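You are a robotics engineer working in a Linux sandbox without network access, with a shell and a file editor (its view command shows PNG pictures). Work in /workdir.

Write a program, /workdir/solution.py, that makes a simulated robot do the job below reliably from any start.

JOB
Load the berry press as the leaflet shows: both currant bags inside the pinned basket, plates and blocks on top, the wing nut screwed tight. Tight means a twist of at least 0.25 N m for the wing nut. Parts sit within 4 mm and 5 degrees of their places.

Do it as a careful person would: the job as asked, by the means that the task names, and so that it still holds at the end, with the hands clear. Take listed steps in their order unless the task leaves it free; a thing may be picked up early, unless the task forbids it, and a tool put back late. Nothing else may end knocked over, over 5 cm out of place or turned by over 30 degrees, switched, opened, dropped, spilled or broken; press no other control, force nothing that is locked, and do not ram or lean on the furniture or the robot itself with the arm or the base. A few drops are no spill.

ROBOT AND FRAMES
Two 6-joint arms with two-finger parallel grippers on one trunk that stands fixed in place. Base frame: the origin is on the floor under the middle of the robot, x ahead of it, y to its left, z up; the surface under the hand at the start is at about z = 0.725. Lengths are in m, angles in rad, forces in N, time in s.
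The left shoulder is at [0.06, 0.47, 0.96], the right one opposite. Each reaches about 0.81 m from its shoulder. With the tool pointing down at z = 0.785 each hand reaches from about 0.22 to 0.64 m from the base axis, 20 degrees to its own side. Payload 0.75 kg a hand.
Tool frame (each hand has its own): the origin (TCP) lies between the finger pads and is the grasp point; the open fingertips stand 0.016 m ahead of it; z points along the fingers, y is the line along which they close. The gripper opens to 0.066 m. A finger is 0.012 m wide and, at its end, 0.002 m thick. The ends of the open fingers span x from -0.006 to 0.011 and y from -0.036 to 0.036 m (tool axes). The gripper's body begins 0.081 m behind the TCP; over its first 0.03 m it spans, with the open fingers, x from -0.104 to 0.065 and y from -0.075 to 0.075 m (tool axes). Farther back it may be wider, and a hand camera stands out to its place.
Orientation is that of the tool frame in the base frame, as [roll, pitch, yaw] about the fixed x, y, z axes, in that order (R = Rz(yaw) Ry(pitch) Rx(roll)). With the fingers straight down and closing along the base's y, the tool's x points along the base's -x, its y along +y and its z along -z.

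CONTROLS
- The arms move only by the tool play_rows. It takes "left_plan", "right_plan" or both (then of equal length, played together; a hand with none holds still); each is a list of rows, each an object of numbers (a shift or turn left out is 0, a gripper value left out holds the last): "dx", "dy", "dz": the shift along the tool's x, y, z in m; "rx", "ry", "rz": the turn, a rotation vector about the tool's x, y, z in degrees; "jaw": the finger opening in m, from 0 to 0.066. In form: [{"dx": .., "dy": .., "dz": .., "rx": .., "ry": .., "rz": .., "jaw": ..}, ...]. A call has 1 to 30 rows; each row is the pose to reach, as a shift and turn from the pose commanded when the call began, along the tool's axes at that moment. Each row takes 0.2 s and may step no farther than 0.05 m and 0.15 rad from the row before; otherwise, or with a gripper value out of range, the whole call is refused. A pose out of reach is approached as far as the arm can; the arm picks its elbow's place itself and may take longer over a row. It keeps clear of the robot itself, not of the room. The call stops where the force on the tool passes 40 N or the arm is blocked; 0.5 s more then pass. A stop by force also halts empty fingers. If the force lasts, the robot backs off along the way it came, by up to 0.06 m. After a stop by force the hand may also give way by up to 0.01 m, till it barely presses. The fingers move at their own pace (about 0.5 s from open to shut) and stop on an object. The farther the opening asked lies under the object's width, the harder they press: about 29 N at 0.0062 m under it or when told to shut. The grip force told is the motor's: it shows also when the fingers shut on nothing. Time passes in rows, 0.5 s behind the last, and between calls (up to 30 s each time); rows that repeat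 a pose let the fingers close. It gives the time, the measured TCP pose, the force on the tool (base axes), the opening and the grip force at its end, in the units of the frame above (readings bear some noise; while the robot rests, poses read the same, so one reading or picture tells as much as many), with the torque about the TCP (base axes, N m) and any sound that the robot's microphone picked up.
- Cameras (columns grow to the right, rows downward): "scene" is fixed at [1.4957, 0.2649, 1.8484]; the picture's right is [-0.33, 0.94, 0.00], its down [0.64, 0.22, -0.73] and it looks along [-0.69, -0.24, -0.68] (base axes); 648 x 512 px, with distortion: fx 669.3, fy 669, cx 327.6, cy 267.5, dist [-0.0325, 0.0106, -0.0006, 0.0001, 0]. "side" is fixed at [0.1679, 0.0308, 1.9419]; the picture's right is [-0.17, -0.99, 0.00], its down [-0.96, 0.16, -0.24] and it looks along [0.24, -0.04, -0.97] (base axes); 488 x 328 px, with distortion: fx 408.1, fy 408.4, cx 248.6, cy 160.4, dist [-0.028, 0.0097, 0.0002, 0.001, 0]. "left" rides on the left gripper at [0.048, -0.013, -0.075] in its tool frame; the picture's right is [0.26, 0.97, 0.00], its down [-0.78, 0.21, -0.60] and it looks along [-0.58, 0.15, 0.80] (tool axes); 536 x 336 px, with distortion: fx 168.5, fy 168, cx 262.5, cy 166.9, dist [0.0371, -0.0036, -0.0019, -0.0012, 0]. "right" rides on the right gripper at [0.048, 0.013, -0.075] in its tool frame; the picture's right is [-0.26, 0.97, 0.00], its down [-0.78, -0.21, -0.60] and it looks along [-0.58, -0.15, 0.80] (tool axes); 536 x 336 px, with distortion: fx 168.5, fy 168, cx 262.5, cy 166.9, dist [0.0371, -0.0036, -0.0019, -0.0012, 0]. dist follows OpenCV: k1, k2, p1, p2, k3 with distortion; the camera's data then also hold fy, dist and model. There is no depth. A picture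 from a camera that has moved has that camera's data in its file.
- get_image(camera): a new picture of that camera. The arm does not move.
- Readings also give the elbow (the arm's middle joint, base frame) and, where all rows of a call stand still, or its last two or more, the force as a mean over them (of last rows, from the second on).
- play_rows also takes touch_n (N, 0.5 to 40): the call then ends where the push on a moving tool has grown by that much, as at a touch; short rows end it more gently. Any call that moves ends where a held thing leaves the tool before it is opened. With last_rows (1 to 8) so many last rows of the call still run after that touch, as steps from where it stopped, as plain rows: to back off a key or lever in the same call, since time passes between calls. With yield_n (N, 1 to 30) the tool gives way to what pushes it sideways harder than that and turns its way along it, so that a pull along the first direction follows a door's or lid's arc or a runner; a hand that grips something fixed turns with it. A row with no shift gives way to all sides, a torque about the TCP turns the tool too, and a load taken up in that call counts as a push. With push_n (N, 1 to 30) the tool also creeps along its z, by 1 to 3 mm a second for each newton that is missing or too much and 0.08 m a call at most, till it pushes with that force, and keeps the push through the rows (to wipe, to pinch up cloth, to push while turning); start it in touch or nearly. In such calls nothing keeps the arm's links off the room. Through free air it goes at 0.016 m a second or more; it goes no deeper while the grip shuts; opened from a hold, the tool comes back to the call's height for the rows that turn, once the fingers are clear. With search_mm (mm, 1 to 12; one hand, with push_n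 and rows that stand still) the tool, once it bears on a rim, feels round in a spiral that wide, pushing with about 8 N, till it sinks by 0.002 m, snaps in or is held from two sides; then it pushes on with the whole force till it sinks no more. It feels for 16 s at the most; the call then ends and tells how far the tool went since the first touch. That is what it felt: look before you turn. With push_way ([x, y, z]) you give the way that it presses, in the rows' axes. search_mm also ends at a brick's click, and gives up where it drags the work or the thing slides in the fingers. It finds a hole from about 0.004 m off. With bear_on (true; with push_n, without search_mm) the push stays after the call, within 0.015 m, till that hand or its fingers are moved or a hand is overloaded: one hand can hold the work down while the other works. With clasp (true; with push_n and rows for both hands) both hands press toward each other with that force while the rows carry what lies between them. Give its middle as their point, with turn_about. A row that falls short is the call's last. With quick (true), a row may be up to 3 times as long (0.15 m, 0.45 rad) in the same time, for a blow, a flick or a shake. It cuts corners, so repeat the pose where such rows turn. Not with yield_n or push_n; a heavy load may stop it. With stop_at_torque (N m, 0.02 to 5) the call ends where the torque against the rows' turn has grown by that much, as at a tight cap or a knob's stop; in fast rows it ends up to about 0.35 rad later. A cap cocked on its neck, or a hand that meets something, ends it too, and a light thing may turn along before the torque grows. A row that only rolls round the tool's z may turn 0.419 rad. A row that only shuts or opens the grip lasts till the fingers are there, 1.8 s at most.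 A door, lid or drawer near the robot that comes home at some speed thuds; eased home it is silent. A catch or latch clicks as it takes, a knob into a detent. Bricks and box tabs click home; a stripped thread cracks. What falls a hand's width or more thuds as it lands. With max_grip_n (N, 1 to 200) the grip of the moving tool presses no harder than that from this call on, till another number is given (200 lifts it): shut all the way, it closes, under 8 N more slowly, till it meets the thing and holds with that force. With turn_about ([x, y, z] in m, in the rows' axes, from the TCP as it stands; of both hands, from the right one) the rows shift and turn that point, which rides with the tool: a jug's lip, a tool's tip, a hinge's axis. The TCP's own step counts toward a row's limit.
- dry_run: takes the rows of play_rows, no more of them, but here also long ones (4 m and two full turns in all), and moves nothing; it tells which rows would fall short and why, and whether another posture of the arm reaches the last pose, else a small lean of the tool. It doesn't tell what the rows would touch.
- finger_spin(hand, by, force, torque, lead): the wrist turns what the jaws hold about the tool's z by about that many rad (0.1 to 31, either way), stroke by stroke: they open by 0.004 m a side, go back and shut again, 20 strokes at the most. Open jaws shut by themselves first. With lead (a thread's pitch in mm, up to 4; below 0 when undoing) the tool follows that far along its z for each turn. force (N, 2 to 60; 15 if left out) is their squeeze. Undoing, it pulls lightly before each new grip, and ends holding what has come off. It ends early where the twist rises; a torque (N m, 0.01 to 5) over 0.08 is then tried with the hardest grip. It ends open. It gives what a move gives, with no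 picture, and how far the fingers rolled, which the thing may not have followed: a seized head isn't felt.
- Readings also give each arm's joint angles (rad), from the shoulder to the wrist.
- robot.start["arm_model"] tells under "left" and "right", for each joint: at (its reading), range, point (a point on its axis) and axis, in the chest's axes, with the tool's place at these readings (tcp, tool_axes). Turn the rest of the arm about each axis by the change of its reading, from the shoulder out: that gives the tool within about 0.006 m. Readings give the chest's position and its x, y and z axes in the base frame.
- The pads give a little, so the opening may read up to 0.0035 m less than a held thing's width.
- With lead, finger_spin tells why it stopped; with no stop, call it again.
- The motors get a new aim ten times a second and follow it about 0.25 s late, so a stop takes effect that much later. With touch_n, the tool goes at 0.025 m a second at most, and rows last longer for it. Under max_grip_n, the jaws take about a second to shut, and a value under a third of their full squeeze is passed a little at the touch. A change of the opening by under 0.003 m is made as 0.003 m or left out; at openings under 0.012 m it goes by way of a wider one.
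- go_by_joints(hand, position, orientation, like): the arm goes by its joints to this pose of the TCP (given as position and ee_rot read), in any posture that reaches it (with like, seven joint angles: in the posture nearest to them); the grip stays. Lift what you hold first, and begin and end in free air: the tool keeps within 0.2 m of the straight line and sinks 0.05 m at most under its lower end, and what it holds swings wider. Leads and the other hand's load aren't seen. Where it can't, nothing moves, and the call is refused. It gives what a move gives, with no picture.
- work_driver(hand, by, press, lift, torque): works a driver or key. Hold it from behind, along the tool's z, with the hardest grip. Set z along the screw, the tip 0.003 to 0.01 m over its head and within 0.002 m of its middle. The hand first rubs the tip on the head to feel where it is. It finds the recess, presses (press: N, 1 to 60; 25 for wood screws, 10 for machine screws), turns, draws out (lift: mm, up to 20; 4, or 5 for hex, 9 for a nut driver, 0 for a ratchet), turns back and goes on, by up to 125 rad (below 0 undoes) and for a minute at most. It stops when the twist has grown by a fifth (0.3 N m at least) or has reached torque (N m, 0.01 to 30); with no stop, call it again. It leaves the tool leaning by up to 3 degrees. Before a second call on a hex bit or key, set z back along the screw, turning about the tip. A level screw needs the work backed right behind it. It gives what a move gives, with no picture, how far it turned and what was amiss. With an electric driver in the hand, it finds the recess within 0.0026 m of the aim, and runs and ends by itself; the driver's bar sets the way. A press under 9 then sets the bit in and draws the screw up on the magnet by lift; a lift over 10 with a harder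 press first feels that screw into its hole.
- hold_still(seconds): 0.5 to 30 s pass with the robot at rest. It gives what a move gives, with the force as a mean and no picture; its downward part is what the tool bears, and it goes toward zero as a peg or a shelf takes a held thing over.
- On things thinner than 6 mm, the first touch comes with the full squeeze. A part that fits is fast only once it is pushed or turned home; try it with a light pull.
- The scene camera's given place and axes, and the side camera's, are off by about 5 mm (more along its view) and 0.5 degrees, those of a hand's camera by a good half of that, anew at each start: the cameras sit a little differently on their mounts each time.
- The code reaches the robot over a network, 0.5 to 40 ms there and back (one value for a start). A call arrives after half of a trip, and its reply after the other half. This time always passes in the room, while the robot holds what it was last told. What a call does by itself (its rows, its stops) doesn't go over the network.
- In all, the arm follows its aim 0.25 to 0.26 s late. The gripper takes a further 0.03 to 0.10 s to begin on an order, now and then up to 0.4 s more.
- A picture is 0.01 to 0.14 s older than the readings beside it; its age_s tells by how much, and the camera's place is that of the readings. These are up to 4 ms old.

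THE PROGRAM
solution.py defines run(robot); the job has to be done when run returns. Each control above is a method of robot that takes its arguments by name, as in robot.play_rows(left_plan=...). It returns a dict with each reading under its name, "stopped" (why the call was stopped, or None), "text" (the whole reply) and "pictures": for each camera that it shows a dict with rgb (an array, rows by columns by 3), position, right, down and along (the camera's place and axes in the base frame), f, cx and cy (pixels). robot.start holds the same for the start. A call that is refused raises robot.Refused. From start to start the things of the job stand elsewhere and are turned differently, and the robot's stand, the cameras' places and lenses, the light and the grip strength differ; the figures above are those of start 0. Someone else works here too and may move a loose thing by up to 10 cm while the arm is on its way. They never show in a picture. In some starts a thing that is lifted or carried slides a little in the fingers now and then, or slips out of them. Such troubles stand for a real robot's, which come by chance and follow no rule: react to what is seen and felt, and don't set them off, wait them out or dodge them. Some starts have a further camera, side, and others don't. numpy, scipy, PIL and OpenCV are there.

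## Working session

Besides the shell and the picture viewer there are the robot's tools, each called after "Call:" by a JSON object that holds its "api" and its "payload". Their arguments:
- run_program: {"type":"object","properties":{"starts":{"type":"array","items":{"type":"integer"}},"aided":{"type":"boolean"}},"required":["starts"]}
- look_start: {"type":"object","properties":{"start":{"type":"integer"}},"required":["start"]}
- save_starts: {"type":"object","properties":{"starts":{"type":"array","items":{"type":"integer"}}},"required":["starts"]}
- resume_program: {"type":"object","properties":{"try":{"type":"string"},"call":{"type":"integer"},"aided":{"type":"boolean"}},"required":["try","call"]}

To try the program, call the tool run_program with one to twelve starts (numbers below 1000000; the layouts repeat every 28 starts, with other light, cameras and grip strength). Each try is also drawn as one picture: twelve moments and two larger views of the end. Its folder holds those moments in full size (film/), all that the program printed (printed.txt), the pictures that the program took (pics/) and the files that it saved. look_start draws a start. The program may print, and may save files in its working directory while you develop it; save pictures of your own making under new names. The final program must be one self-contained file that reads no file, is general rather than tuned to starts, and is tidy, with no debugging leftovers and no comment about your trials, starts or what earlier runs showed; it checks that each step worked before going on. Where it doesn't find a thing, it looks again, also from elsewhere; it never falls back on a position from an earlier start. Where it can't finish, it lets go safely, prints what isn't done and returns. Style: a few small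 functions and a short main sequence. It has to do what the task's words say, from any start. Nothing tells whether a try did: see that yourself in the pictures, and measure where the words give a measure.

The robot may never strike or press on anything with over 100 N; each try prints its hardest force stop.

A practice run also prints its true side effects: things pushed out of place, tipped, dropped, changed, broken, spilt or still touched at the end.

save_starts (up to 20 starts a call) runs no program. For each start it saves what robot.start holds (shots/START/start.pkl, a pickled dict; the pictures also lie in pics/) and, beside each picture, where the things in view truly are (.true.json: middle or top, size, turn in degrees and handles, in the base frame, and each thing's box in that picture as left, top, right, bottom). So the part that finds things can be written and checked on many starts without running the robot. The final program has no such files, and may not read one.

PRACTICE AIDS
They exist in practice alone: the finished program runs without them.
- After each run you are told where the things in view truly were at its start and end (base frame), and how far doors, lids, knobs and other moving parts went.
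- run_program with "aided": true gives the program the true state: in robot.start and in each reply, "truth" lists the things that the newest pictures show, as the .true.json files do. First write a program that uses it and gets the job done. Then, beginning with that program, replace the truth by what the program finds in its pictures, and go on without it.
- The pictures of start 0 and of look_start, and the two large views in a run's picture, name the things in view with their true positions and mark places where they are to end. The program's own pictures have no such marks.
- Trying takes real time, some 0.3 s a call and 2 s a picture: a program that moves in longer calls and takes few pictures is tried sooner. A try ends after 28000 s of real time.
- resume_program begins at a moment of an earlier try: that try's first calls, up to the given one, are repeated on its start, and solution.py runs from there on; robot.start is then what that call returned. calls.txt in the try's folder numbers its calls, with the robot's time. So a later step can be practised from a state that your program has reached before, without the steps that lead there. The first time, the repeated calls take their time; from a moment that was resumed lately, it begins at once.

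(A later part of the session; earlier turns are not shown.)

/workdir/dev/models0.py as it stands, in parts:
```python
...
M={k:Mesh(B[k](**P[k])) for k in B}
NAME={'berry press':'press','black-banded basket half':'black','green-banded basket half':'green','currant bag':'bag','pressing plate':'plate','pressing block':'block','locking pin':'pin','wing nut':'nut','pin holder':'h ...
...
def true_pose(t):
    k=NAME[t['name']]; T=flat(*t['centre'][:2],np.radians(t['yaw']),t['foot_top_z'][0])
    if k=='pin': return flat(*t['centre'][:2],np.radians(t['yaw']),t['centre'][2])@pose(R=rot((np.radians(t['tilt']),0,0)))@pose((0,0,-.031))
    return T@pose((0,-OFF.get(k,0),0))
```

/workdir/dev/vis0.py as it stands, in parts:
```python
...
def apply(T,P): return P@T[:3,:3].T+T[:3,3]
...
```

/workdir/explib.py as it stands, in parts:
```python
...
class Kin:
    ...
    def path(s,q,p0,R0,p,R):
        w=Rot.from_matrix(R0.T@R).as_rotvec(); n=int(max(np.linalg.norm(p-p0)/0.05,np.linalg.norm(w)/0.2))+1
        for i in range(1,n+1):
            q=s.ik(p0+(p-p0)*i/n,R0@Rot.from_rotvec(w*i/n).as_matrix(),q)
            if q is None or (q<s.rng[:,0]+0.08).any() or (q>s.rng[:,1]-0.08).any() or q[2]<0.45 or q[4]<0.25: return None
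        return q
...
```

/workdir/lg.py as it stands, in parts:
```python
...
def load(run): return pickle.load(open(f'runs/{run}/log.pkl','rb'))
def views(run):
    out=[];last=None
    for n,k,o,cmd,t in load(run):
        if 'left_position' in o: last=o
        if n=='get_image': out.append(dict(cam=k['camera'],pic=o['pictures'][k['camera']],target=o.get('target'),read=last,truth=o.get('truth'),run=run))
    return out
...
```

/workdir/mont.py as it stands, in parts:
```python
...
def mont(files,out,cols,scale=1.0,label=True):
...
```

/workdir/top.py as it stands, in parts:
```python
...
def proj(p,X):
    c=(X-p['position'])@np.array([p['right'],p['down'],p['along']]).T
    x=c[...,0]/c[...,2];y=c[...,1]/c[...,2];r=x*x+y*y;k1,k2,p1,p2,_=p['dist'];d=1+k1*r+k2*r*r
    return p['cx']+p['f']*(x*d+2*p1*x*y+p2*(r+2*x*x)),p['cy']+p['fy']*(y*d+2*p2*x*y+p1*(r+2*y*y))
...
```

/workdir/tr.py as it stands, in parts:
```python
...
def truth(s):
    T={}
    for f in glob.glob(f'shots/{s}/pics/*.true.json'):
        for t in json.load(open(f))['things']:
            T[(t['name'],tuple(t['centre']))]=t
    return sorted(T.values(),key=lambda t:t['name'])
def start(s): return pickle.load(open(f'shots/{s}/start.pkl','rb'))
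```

View /workdir/start0/pics/000_scene.png

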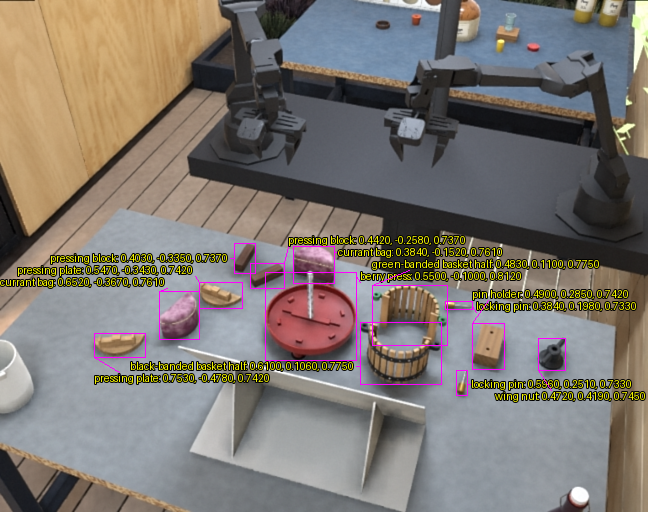

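View /workdir/start0/pics/000_side.png

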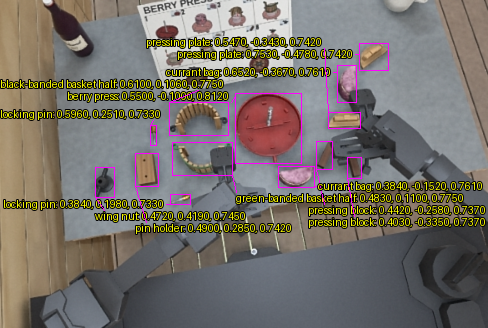

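```bash
cd /workdir; cat dev/init_views.py dev/err.py tr.py lg.py mont.py top.py; ls shots shots/0 shots/0/pics v | head -120; python3 -c "
import pickle
s=pickle.load(open('shots/0/start.pkl','rb'))
print(s.keys()); import pprint; pprint.pprint(s['arm_model']); print(s['text'])"
```

```text
import sys; sys.path[:0]=['/workdir','/workdir/dev']
from models0 import *; from tr import *; from mont import mont
from lg import views
import pickle,time
out=[]; ims=[]
def mount(v,Tt,w):
    W=v.T.copy(); v.T0=inv(Tt)@v.T; v.T=v.T0.copy(); fitcam(v,fingers(np.eye(4),w),[0,1],prior=(.0025,.004)); m=v.T; v.T=v.T0=W; return m
for r in('005_start1','005_start5','006_start9','009_start12','009_start22'):
    s=int(r.split('start')[1]); V=[w for w in views(r) if w['cam'] in('left','right') and w['target']['name'] not in('other','finger')]
    T=[t for t in truth(s) if t['name'] in NAME]
    if r=='005_start1': T=[t for t in T if 'green' not in t['name']]
    mt={}
    for h in('left','right'):
        L=[mount(View(w['pic']),tool(w['read'],h),w['read'][h+'_width']) for w in V if w['cam']==h][:12]
        if L: mt[h]=nudge(L[0],np.median([gap(x,L[0]) for x in L],0)); print(r,h,(np.std([gap(x,mt[h]) for x in L],0)*np.repeat([1000,57.3],3)).round(2))
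    for w in V:
        v=View(w['pic']); h=w['cam']; Tt=tool(w['read'],h); v.T0=Tt@mt[h]; v.T=v.T0.copy(); t0=time.time()
        obj=[(M[NAME[t['name']]],true_pose(t)) for t in T]; bod=lambda:obj+fingers(v.T@inv(mt[h]),w['read'][h+'_width'])
        d=search(v,bod(),range(len(obj)),np.repeat([.006,.05],3),n=1000); v.T=nudge(v.T,d)
        for sch in(((8,(4,3,2)),),((5,(2,1.5)),),((3,(1.2,1)),)): sc=fitcam(v,bod(),range(len(obj)),sch)
        out.append(dict(run=r,s=s,h=h,pic=w['pic'],read=w['read'],T=v.T,T0=v.T0,mount=mt[h],sc=sc,things=T,name=w['target']['name']))
        if len(out)%24==0: ims.append(draw(v,bod(),range(len(obj)),1.2)[:300])
    print(r,np.percentile([o['sc'] for o in out if o['run']==r],[5,25,50,75]).round(2),time.time()-t0)
pickle.dump(out,open('dev/views.pkl','wb')); mont(ims,'v/a.png',3)
from show import *
from explib import Kin
from tr import start
np.set_printoptions(suppress=True,linewidth=200,precision=2)
for r in('009_start12','009_start22'):
  for h in('left','right'):
    L=[o for o in D if o['run']==r and o['h']==h]
    K=Kin(start(L[0]['s']),h)
    E=[]
    for o in L:
        Tt=o['T']@inv(o['mount']); Tr=tool(o['read'],h); e=gap(Tt,Tr); q=np.array(o['read'][h+'_joint angles'])[[0,1,3,4,5,6]]
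        p,R,J,_=K.fk(q); sd=np.sqrt(np.diag(inv(o['H'])))
        E.append(np.r_[q,e[:3]*1e3,e[3:]*57.3,np.linalg.solve(J,e)*57.3,np.linalg.norm(sd[:3])*1e3,np.linalg.norm(p-Tr[:3,3])*1e3])
    E=np.array(E); print(r,h,'mean',E.mean(0)[6:],'\n sd',E.std(0)[6:])
    if r[-2:]=='12' and h=='left': print(E[:22].round(1))
import json,glob,pickle,numpy as np
def truth(s):
    T={}
    for f in glob.glob(f'shots/{s}/pics/*.true.json'):
        for t in json.load(open(f))['things']:
            T[(t['name'],tuple(t['centre']))]=t
    return sorted(T.values(),key=lambda t:t['name'])
def start(s): return pickle.load(open(f'shots/{s}/start.pkl','rb'))
import pickle,numpy as np,cv2
from mont import mont
def load(run): return pickle.load(open(f'runs/{run}/log.pkl','rb'))
def views(run):
    out=[];last=None
    for n,k,o,cmd,t in load(run):
        if 'left_position' in o: last=o
        if n=='get_image': out.append(dict(cam=k['camera'],pic=o['pictures'][k['camera']],target=o.get('target'),read=last,truth=o.get('truth'),run=run))
    return out
def bgr(v): return v['pic']['rgb'][...,::-1].copy()
import sys,cv2,numpy as np
def mont(files,out,cols,scale=1.0,label=True):
    ims=[cv2.imread(f) if isinstance(f,str) else f for f in files]
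    ims=[cv2.resize(i,None,fx=scale,fy=scale,interpolation=cv2.INTER_CUBIC if scale>1 else cv2.INTER_AREA) for i in ims]
    h=max(i.shape[0] for i in ims);w=max(i.shape[1] for i in ims)
    rows=(len(ims)+cols-1)//cols
    M=np.zeros((rows*h,cols*w,3),np.uint8)
    for k,i in enumerate(ims):
        r,c=divmod(k,cols);M[r*h:r*h+i.shape[0],c*w:c*w+i.shape[1]]=i
        if label and isinstance(files[k],str): cv2.putText(M,files[k][-34:],(c*w+3,r*h+12),0,0.4,(0,255,255),1)
    cv2.imwrite(out,M)
if __name__=='__main__':
    mont(sys.argv[4:],sys.argv[1],int(sys.argv[2]),float(sys.argv[3]))
import numpy as np,cv2
from tr import *
from mont import mont
def proj(p,X):
    c=(X-p['position'])@np.array([p['right'],p['down'],p['along']]).T
    x=c[...,0]/c[...,2];y=c[...,1]/c[...,2];r=x*x+y*y;k1,k2,p1,p2,_=p['dist'];d=1+k1*r+k2*r*r
    return p['cx']+p['f']*(x*d+2*p1*x*y+p2*(r+2*x*x)),p['cy']+p['fy']*(y*d+2*p2*x*y+p1*(r+2*y*y))
def top(p,z=0.725,res=0.003):
    xs=np.arange(1.05,0.05,-res);ys=np.arange(0.75,-0.75,-res)
    X=np.stack([*np.meshgrid(xs,ys,indexing='ij'),np.full((len(xs),len(ys)),z)],-1)
    u,v=proj(p,X); im=cv2.remap(p['rgb'][...,::-1].copy(),u.astype('f4'),v.astype('f4'),1)
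    for x in(0.2,0.3,0.4): cv2.line(im,(0,int((1.05-x)/res)),(999,int((1.05-x)/res)),(0,255,255),1)
    for y in(-.47,.47): cv2.circle(im,(int((0.75-y)/res),int((1.05-0.06)/res)),int(0.58/res),(0,255,0),1)
    return im
shots:
0
1
10
11
12
13
14
15
16
17
18
19
2
20
21
22
23
24
25
26
27
28
29
3
30
31
32
33
4
49
5
56
6
7
77
8
84
9

shots/0:
pics
start.pkl

shots/0/pics:
000_left.json
000_left.png
000_left.true.json
000_right.json
000_right.png
000_right.true.json
000_scene.json
000_scene.png
000_scene.true.json
000_side.json
000_side.png
000_side.true.json

v:
a.png
b.png
c.png
dict_keys(['stopped', 'text', 'clock', 'left_position', 'left_ee_rot', 'left_wrist_force', 'left_ft_torque', 'left_width', 'left_grasp_force', 'left_joint angles', 'left_elbow', 'right_position', 'right_ee_rot', 'right_wrist_force', 'right_ft_torque', 'right_width', 'right_grasp_force', 'right_joint angles', 'right_elbow', 'chest position', 'chest axes', 'pictures', 'arm_model'])
{'left': {'at': [1.07704, 0.4393, 0.0, 1.01526, 0.00017, 1.70065, 1.07582],
          'axis': [[0.0, 0.0, -1.0],
                   [0.8805, 0.474, 0.0],
                   [0.0, 0.0, 0.0],
                   [0.8805, 0.474, 0.0],
                   [-0.4708, 0.8746, -0.116],
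                   [0.8806, 0.4739, -0.0002],
                   [0.0066, -0.0119, 0.9999]],
          'point': [[0.06, 0.47, -0.048],
                    [0.06, 0.47, 0.0],
                    [0.06, 0.47, 0.0],
                    [0.146, 0.3102, 0.2462],
                    [0.2402, 0.1353, 0.2694],
                    [0.2872, 0.0478, 0.281],
                    [0.2865, 0.0491, 0.1762]],
          'range': [[-3.05433, 3.05433],
                    [-1.81514, 1.22173],
                    [0.0, 0.0],
                    [0.03491, 3.10669],
                    [-3.05433, 3.05433],
                    [-1.8326, 2.19911],
                    [-3.05433, 3.05433]],
          'slides': [False, False, False, False, False, False, False],
          'tcp': [0.286, 0.0502, 0.0813],
          'tool_axes': [[-1.0, 0.0004, 0.0058],
                        [0.0005, 0.9999, 0.0119],
                        [-0.0058, 0.0119, -0.9999]]},
 'right': {'at': [0.61331, 0.04677, 0.0, 1.62316, -0.00035, 1.4844, 0.61104],
           'axis': [[0.0, 0.0, 1.0],
                    [-0.5756, 0.8177, 0.0],
                    [0.0, 0.0, 0.0],
                    [-0.5756, 0.8177, 0.0],
                    [0.8137, 0.5728, -0.099],
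                    [-0.5757, 0.8177, -0.0003],
                    [-0.0103, -0.0077, -0.9999]],
           'point': [[0.06, -0.47, -0.0481],
                     [0.06, -0.47, 0.0],
                     [0.06, -0.47, 0.0],
                     [0.1201, -0.4277, 0.2969],
                     [0.2829, -0.3131, 0.2771],
                     [0.3642, -0.2558, 0.2672],
                     [0.3632, -0.2566, 0.1624]],
           'range': [[-3.05433, 3.05433],
                     [-1.81514, 1.22173],
                     [0.0, 0.0],
                     [0.03491, 3.10669],
                     [-3.05433, 3.05433],
                     [-1.8326, 2.19911],
                     [-3.05433, 3.05433]],
           'slides': [False, False, False, False, False, False, False],
           'tcp': [0.3622, -0.2574, 0.0674],
           'tool_axes': [[-1.0, -0.0016, 0.0096],
                         [-0.0016, 1.0, -0.0076],
                         [-0.0095, -0.0077, -0.9999]]}}
clock: 0.0
left_position: [0.286, 0.0501, 1.0413]
left_ee_rot: [3.129, -0.005, -3.142]
left_wrist_force: [-0.4, 0.0, -0.1]
left_ft_torque: [0.03, 0.0, -0.01]
left_width: 0.066
left_grasp_force: 0.1
left_joint angles: [1.077, 0.44, 0.0, 1.016, 0.0, 1.7, 1.075]
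left_elbow: [0.146, 0.31, 1.206]
right_position: [0.3623, -0.2574, 1.0276]
right_ee_rot: [-3.134, -0.009, -3.14]
right_wrist_force: [-0.5, 0.5, 0.0]
right_ft_torque: [-0.01, -0.03, 0.0]
right_width: 0.066
right_grasp_force: 0.0
right_joint angles: [0.613, 0.047, 0.0, 1.623, 0.0, 1.485, 0.611]
right_elbow: [0.1199, -0.4281, 1.2571]
chest position: [0.0, -0.0001, 0.9601]
chest axes: [[1.0, -0.0002, 0.0], [0.0002, 1.0, 0.0], [0.0, 0.0, 1.0]]
```

```bash
cd /workdir; cat > dev/lay.py <<'E'
import sys; sys.path[:0]=['/workdir','/workdir/dev']
from models0 import *; from tr import *; from mont import mont
res=0.0028
def P2(p): return np.c_[(0.7-p[:,1])/res,(0.95-p[:,0])/res]
ims=[]
C=dict(press=(60,60,200),black=(40,40,40),green=(60,170,60),bag=(180,100,200),plate=(90,170,220),block=(40,70,110),pin=(0,200,255),nut=(0,0,0),holder=(100,140,170))
for s in range(28):
    im=np.full((int(.8/res),int(1.4/res),3),235,'u1')
    n=0
    for t in truth(s):
        if t['name'] in NAME:
            k=NAME[t['name']]; T=true_pose(t); n+=1
            for q in M[k].q: cv2.fillConvexPoly(im,P2(apply(T,q)).round().astype('i4'),C[k])
            if k=='press': cv2.line(im,*[tuple(x) for x in P2(apply(T,np.array([[-.07,0,0],[.07,0,0]]))).astype(int).tolist()],(255,255,255),1)
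        else:
            c=P2(np.array([t['centre']]))[0].astype(int); cv2.putText(im,t['name'][:8],tuple(c.tolist()),0,.35,(0,0,0))
    for y in(-.47,.47): cv2.circle(im,(int((0.7-y)/res),int((.95-0.06)/res)),int(0.58/res),(0,180,0),1)
    cv2.putText(im,f'{s} n={n}',(3,14),0,.5,(0,0,0)); im[-1]=0; im[:,-1]=0
    ims.append(im)
mont(ims[:16],'v/a.png',4); mont(ims[16:],'v/b.png',4)
E
OMP_NUM_THREADS=1 python3 dev/lay.py
```

```text
(no output)
```

View /workdir/v/a.png

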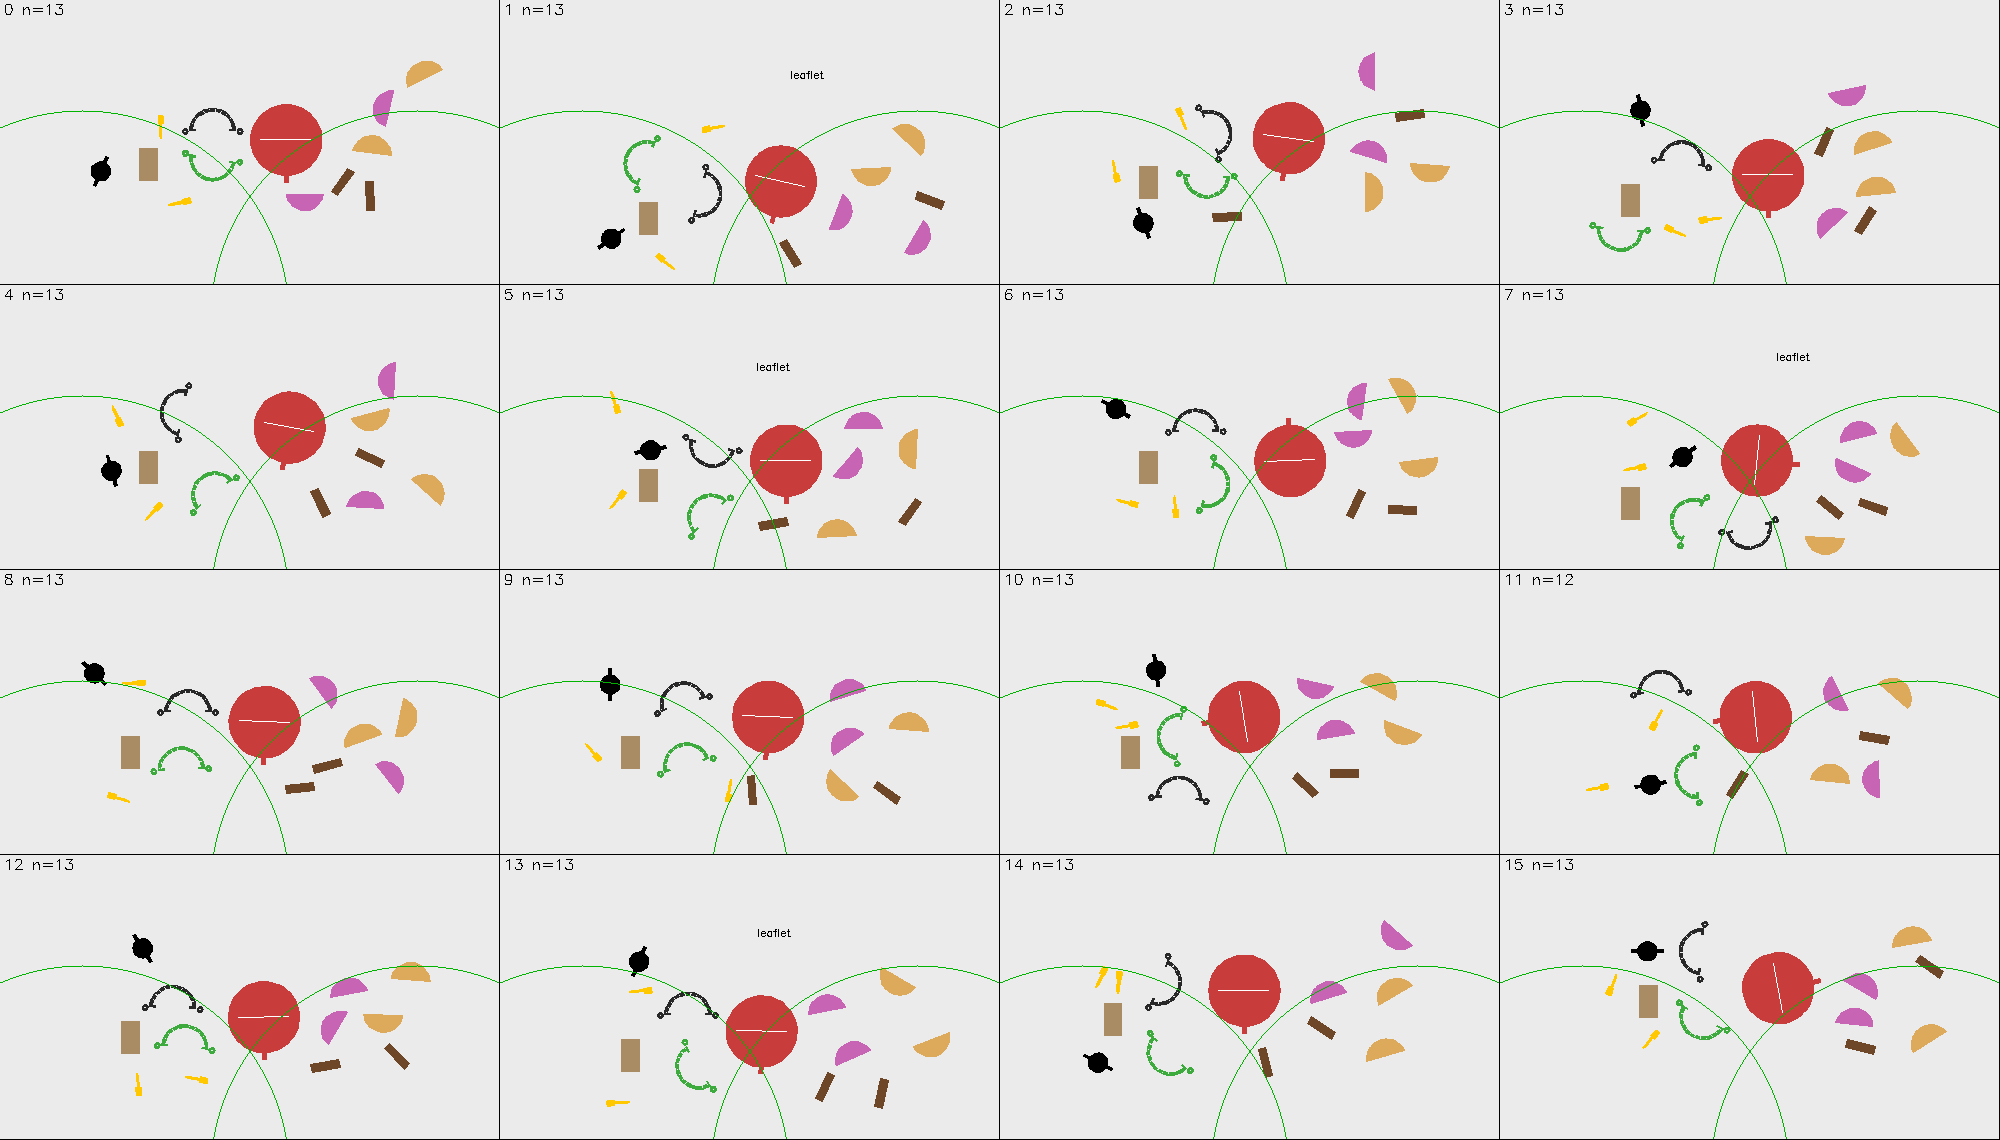

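View /workdir/v/b.png

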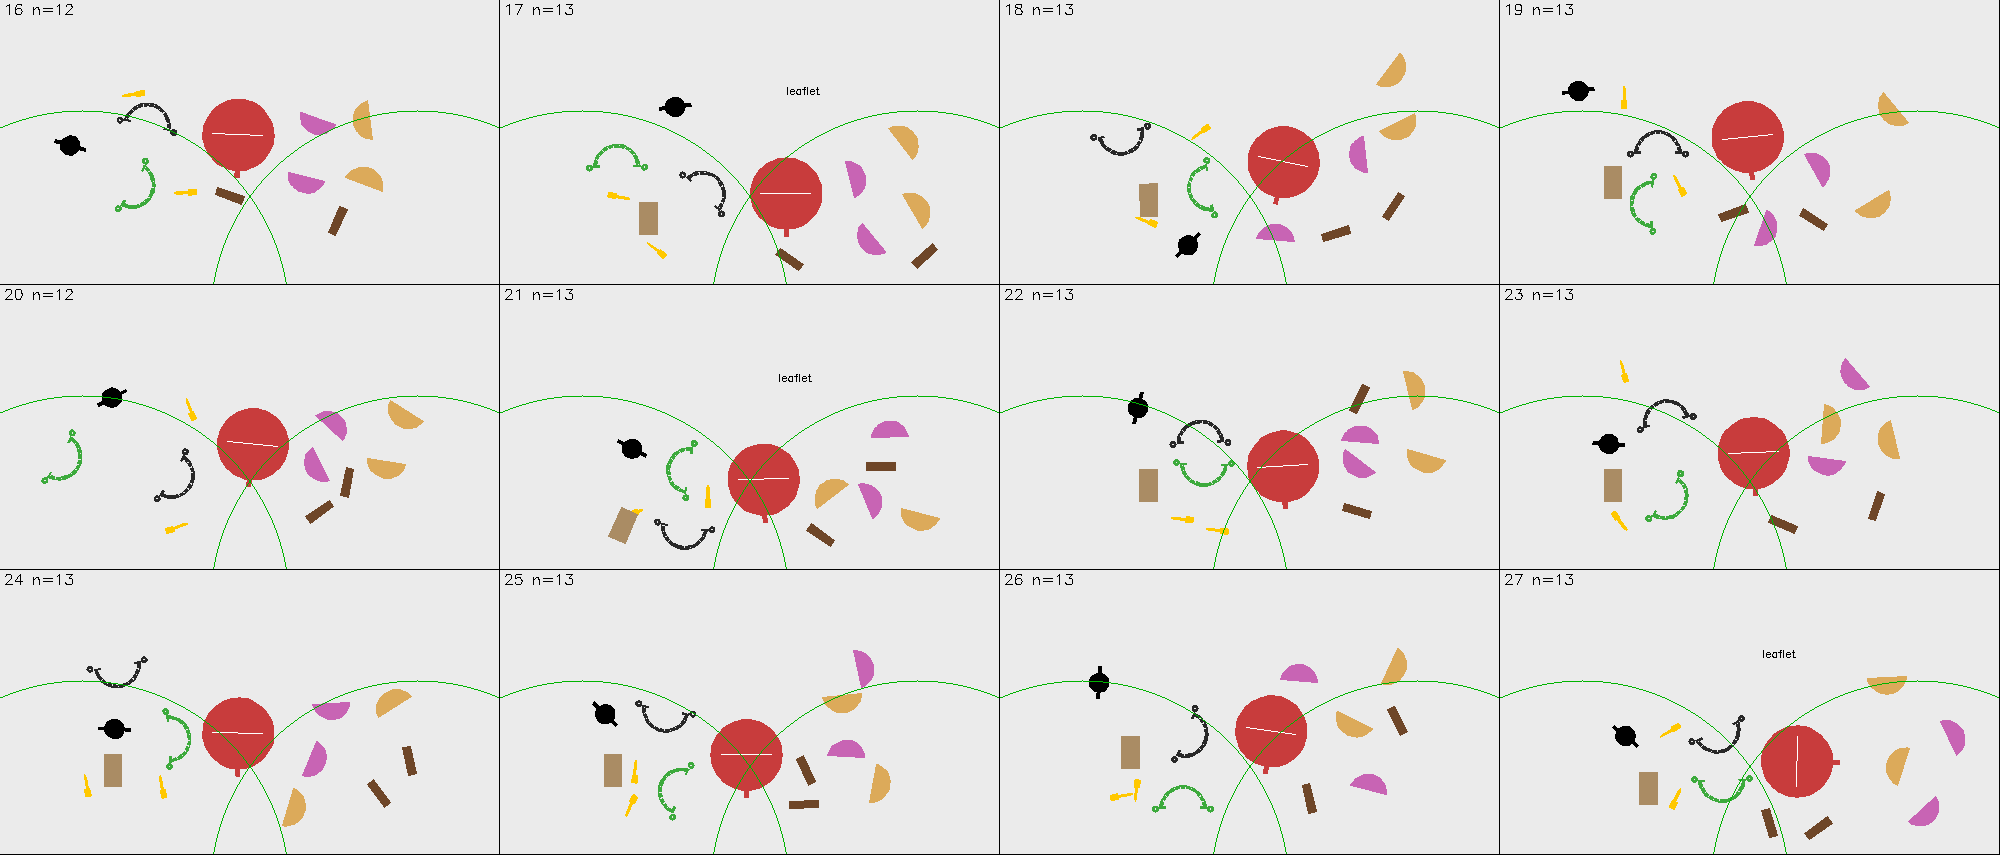

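```bash
cd /workdir; cat > dev/t3.py <<'E'
import sys; sys.path[:0]=['/workdir','/workdir/dev']
from models0 import *; from tr import *; from mont import mont; from lg import *
ims=[]
for r in('009_start12','009_start22'):
  for w in views(r):
    if w['target']['name']=='other' and w['cam']=='left':
        im=cv2.convertScaleAbs(bgr(w),alpha=1.8); ims.append(im)
mont(ims[:4],'v/a.png',2,1.6)
from top import proj
ims=[]
for s in(0,3,7,15):
  for c,p in start(s)['pictures'].items():
    if c not in('scene','side'): continue
    im=cv2.convertScaleAbs(p['rgb'][...,::-1],alpha=1.5)
    for x,z,col in((.2,.88,(0,255,0)),(.16,.85,(0,0,255))):
        X=np.array([[x,y,z] for y in np.arange(-.6,.61,.05)]); u,v=proj(p,X)
        for a,b in zip(u,v): cv2.circle(im,(int(a),int(b)),1,col,-1)
    ims.append(im)
mont(ims[:6],'v/b.png',3)
E
OMP_NUM_THREADS=1 python3 dev/t3.py
```

```text
(no output)
```

View /workdir/v/a.png

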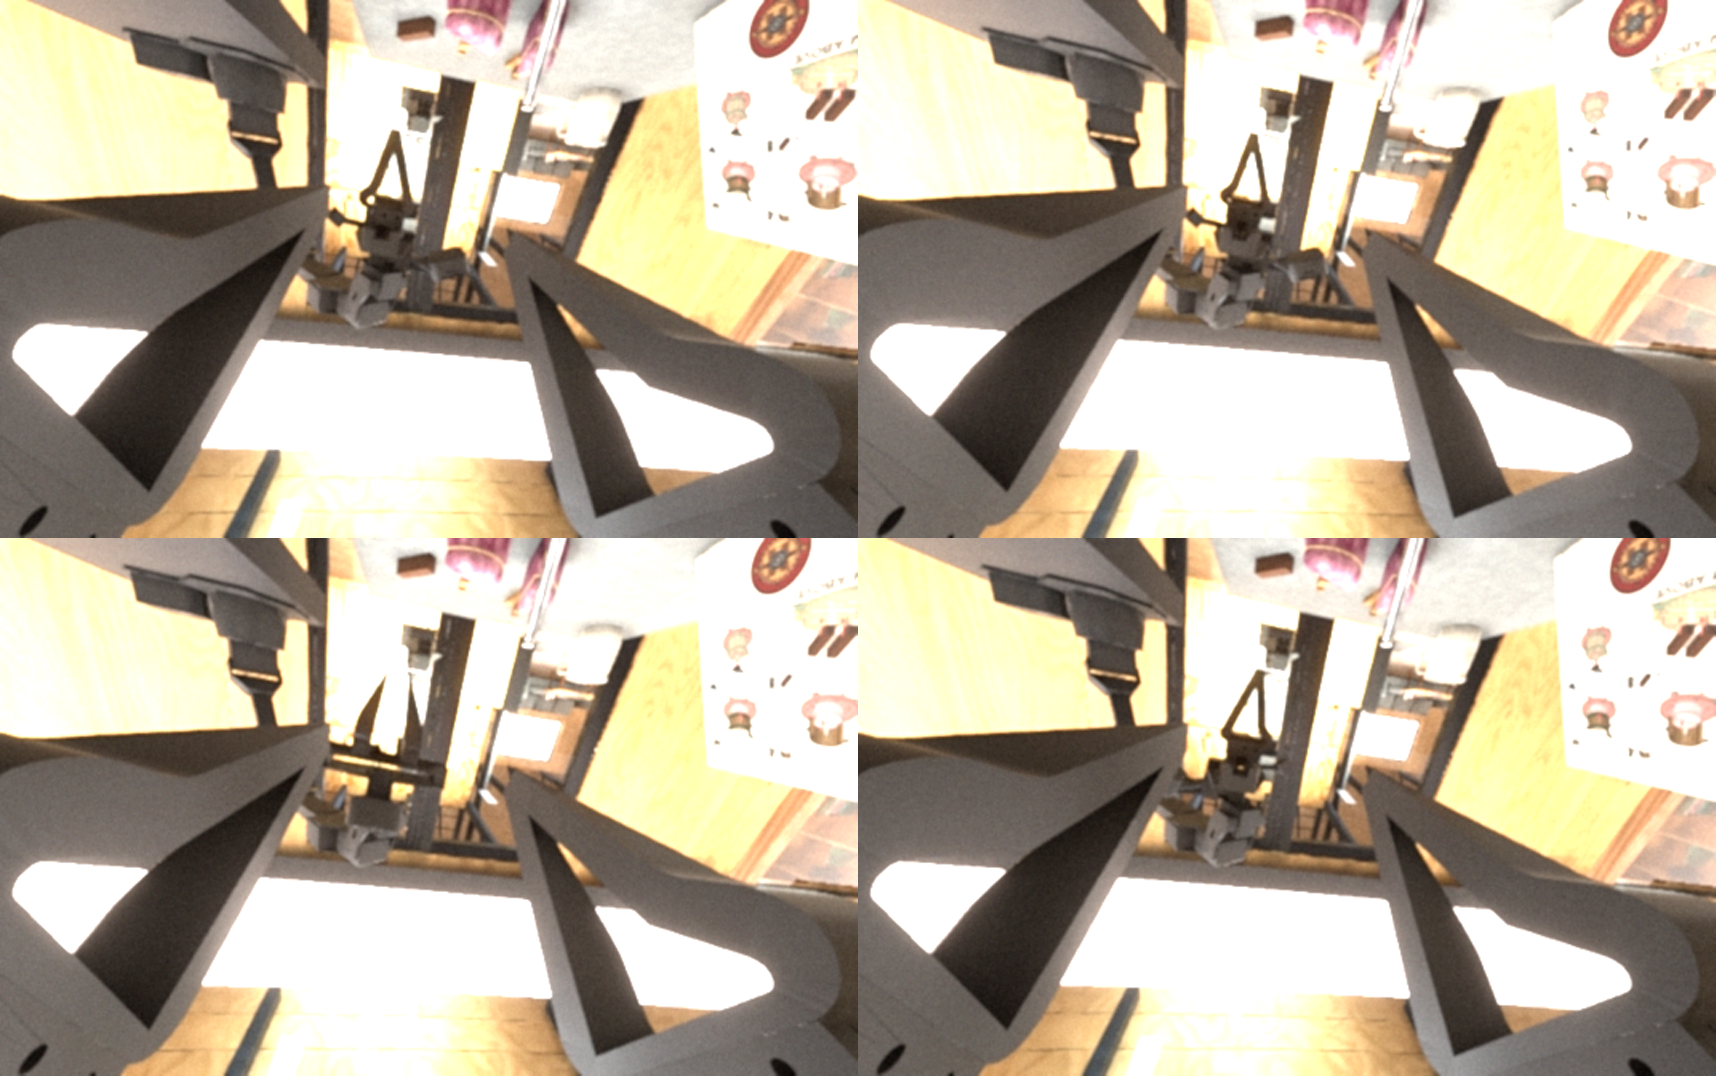

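View /workdir/v/b.png

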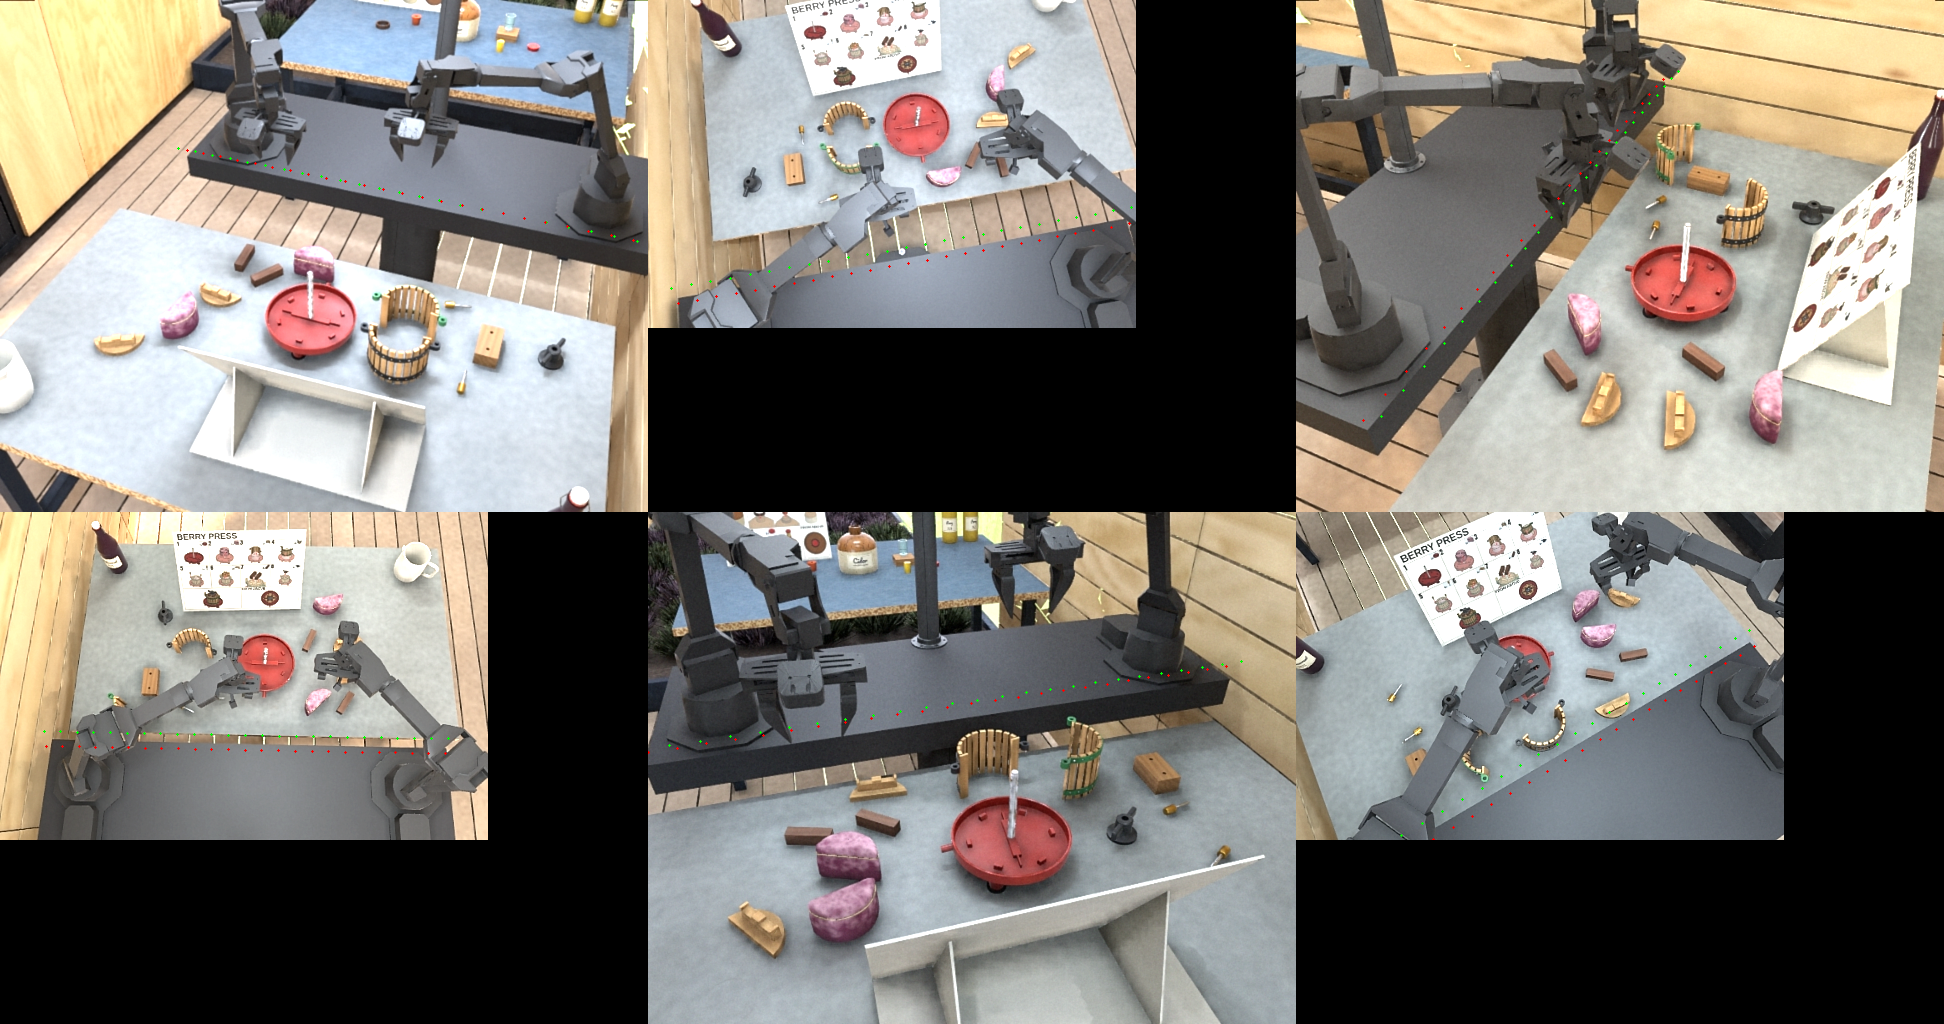

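```bash
mkdir -p /workdir/src; cd /workdir; cat > src/a_geom.py <<'E'
"""Loads the berry press: bags, basket halves, pins, plates, blocks, wing nut.

The hand cameras fit edge models of the parts, which also corrects the arms' readings.
Each part is then carried to its place under visual control, and checked there.
"""
import cv2
import numpy as np
from numpy.linalg import inv, norm
from scipy.spatial.transform import Rotation

TABLE = 0.725
MM = 0.001
DEG = np.pi / 180
DOWN = np.diag([-1.0, 1.0, -1.0, 1.0])
OPEN = 0.066


class Trouble(Exception):
    """A step did not work out."""


# ---------------------------------------------------------------- poses

def pose(position=(0, 0, 0), rotation=None):
    T = np.eye(4)
    T[:3, 3] = position
    if rotation is not None:
        T[:3, :3] = rotation
    return T


def rot(vector):
    return cv2.Rodrigues(np.array(vector, float))[0]


def shift(x=0.0, y=0.0, z=0.0):
    return pose((x, y, z))


def turn(x=0.0, y=0.0, z=0.0):
    return pose(rotation=rot((x, y, z)))


def flat(x, y, yaw, z=TABLE):
    return shift(x, y, z) @ turn(z=yaw)


def heading(T):
    return np.arctan2(T[1, 0], T[0, 0])


def apply(T, points):
    return points @ np.swapaxes(T[..., :3, :3], -1, -2) + T[..., None, :3, 3]


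def nudge(T, step):
    """Shifts poses by step[:3] and turns them about their origin by step[3:], in base axes."""
    T = T.copy()
    T[..., :3, :3] = rot(step[3:]) @ T[..., :3, :3]
    T[..., :3, 3] += step[:3]
    return T


def gap(A, B):
    """The nudge that takes B to A."""
    return np.r_[A[:3, 3] - B[:3, 3], Rotation.from_matrix(A[:3, :3] @ B[:3, :3].T).as_rotvec()]


def spread(length, angle):
    return np.r_[np.broadcast_to(length, 3) * MM, np.broadcast_to(angle, 3) * DEG]
E
cat > src/e_arm.py <<'E'


# ---------------------------------------------------------------- arms

class Arm:
    """One arm: kinematics, and moves that make up for the friction in its joints."""

    LOWEST = np.array([-2.0, -0.3, 0.33, -2.2, 0.25, -2.95])
    HIGHEST = np.array([2.0, 2.2, 2.5, 2.2, 2.1, 2.95])
    FRICTION = np.array([0.13, 0.85, 0.55, 0.28, 0.33, 0.33]) * DEG

    def __init__(self, robot, name):
        model = robot.start["arm_model"][name]
        shoulder, elbow, wrist = np.array(model["point"])[[1, 3, 5]]
        self.robot, self.name = robot, name
        self.side = np.sign(shoulder[1])
        self.shoulder = shoulder + robot.start["chest position"]
        self.upper, self.fore, self.hand = norm([elbow - shoulder, wrist - elbow, model["tcp"] - wrist], axis=1)
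        self.lag = np.array([-self.FRICTION, self.FRICTION])
        self.jaw = OPEN
        self.note(robot.start)
        self.sent = self.read

    def joints(self, T):
        """Azimuth, lift, elbow bend, forearm roll, wrist pitch and spin for tool poses."""
        a, b = self.upper, self.fore
        wrist = T[..., :3, 3] - self.hand * T[..., :3, 2] - self.shoulder
        far = norm(wrist, axis=-1)
        azimuth = np.arctan2(wrist[..., 1], wrist[..., 0])
        bend = np.arccos(((far ** 2 - a * a - b * b) / (2 * a * b)).clip(-1, 1))
        lift = np.arcsin(wrist[..., 2] / far) + np.arctan2(b * np.sin(bend), a + b * np.cos(bend))
        forearm = Rotation.from_euler("ZY", np.stack([azimuth, bend - lift], -1)).inv().as_matrix()
        G = forearm @ T[..., :3, :3] @ rot((0, -np.pi / 2, 0))
        return np.stack([azimuth, lift, bend, np.arctan2(G[..., 1, 0], -G[..., 2, 0]),
                         np.arccos(G[..., 0, 0].clip(-1, 1)), np.arctan2(G[..., 0, 1], G[..., 0, 2])], -1)

    def tool(self, q):
        azimuth = rot((0, 0, q[0]))
        forearm = azimuth @ rot((0, q[2] - q[1], 0))
        R = forearm @ Rotation.from_euler("XYX", q[3:]).as_matrix() @ rot((0, np.pi / 2, 0))
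        elbow = self.shoulder + self.upper * azimuth @ [np.cos(q[1]), 0, np.sin(q[1])]
        return pose(elbow + self.fore * forearm[:, 0] + self.hand * R[:, 2], R)

    def margin(self, T):
        """How far (rad) the joints stay from their limits at these poses."""
        q = self.joints(T)
        return np.minimum(q - self.LOWEST, self.HIGHEST - q).min(-1)

    def note(self, reply):
        rotation = Rotation.from_euler("xyz", reply[self.name + "_ee_rot"]).as_matrix()
        self.read = pose(reply[self.name + "_position"], rotation)
        self.width = reply[self.name + "_width"]
        self.reply = reply

    def jump(self, T):
        """Goes to a pose by the joints, which also makes the commanded pose known."""
        angles = Rotation.from_matrix(T[:3, :3]).as_euler("xyz")
        self.note(self.robot.go_by_joints(hand=self.name, position=T[:3, 3].tolist(), orientation=angles.tolist()))
        self.sent = T

    def play(self, aims):
        """Commands these poses one after the other, in rows short enough for the robot."""
        poses = [self.sent]
        for aim in aims:
            last, step = poses[-1], gap(aim, poses[-1])
            count = int(max(norm(step[:3]) / 0.048, norm(step[3:]) / 0.145)) + 1
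            poses += [nudge(last, step * (k + 1) / count) for k in range(count)]
        for first in range(1, len(poses), 30):
            steps = [gap(inv(self.sent) @ T, np.eye(4)) / spread(1000, 1) for T in poses[first:first + 30]]
            rows = [dict(zip(("dx", "dy", "dz", "rx", "ry", "rz"), step.tolist()), jaw=self.jaw) for step in steps]
            self.note(self.robot.play_rows(**{self.name + "_plan": rows}))
            self.sent = poses[first + len(rows) - 1]
            if self.reply["stopped"]:
                self.sent = self.read
                raise Trouble(f"the {self.name} arm was stopped: {self.reply['stopped']}")

    def follow(self, path, free=True):
        """Leads the tool through poses. Each joint is commanded ahead by its lag in the way that it moves."""
        start = at = self.joints(self.read)
        aim, way, aims = self.joints(self.sent), np.zeros(6, int), []
        for q in self.joints(np.array(path)):
            moves = np.abs(q - at) > 0.02 * DEG
            way = np.where(moves, q > at, way)
            aim = np.where(moves, q + self.lag[way, range(6)], aim)
            at = np.where(moves, q, at)
            aims.append(self.tool(aim))
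        self.play(aims + aims[-1:])
        if free:
            now = self.joints(self.read)
            driven = np.flatnonzero((now - start) * (2 * way - 1) > 0.05 * DEG)
            self.lag[way[driven], driven] = (aim - now)[driven]

    def line(self, goal, pace=0.02, free=True):
        step = gap(goal, self.read)
        count = int(max(norm(step[:3]) / pace, norm(step[3:]) / 0.08)) + 1
        self.follow([nudge(self.read, step * (k + 1) / count) for k in range(count)], free)

    def grip(self, opening):
        self.jaw = float(np.clip(opening, 0, OPEN))
        self.play([self.sent] * 3)
E
cat > src/t_ctl.py <<'E'
import pickle
def run(robot):
    np.set_printoptions(suppress=True,precision=2,linewidth=160)
    rng=np.random.default_rng(0); log=[]
    A={h:Arm(robot,h) for h in('left','right')}
    for h,a in A.items():
        print(h,'fk',gap(a.tool(a.joints(a.read)),a.read)/spread(1,1),a.joints(a.read),a.reply[h+'_joint angles'])
        a.jump(shift(.33,.45*a.side,1.0)@DOWN); print(a.reply['text'][:150]); print('lag',(a.joints(a.sent)-a.joints(a.read))/DEG)
    for h,a in A.items():
        for i in range(8):
            while True:
                T=shift(rng.uniform(.35,.55),a.side*rng.uniform(0,.3),1.0)@turn(z=rng.uniform(-2,2))@turn(y=rng.uniform(-.6,.6))@DOWN
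                if a.margin(T)>.15: break
            q0,q1=a.joints(a.read),a.joints(T); n=int(np.abs(q1-q0).max()/.08)+1
            def rep(tag,G):
                e=gap(a.read,G)/spread(1,1); log.append((h,tag,a.joints(G),a.joints(a.sent),a.joints(a.read),e))
                print(h[0],tag.ljust(6),e,(a.joints(a.sent)-a.joints(a.read))/DEG)
            a.follow([a.tool(q0+(q1-q0)*(k+1)/n) for k in range(n)]); rep('far',T)
            if i<2: a.note(robot.hold_still(seconds=1.5)); rep('wait',T)
            T=shift(z=-.04)@T; a.line(T); rep('down',T)
            a.line(T); rep('fix',T)
            for k in range(2):
                T=nudge(T,rng.normal(size=6)*spread((2,2,0),1.)); a.line(T); rep('small',T)
                a.line(T); rep('fix',T)
            T=shift(z=-.015)@T; a.line(T,.005); rep('ins',T)
            T=shift(z=.055)@T; a.line(T); rep('up',T)
        a.jump(shift(.33,.45*a.side,1.0)@DOWN)
    pickle.dump(log,open('ctl.pkl','wb'))
E
cat src/a_geom.py src/e_arm.py src/t_ctl.py > solution.py
```

```text
(no output)
```

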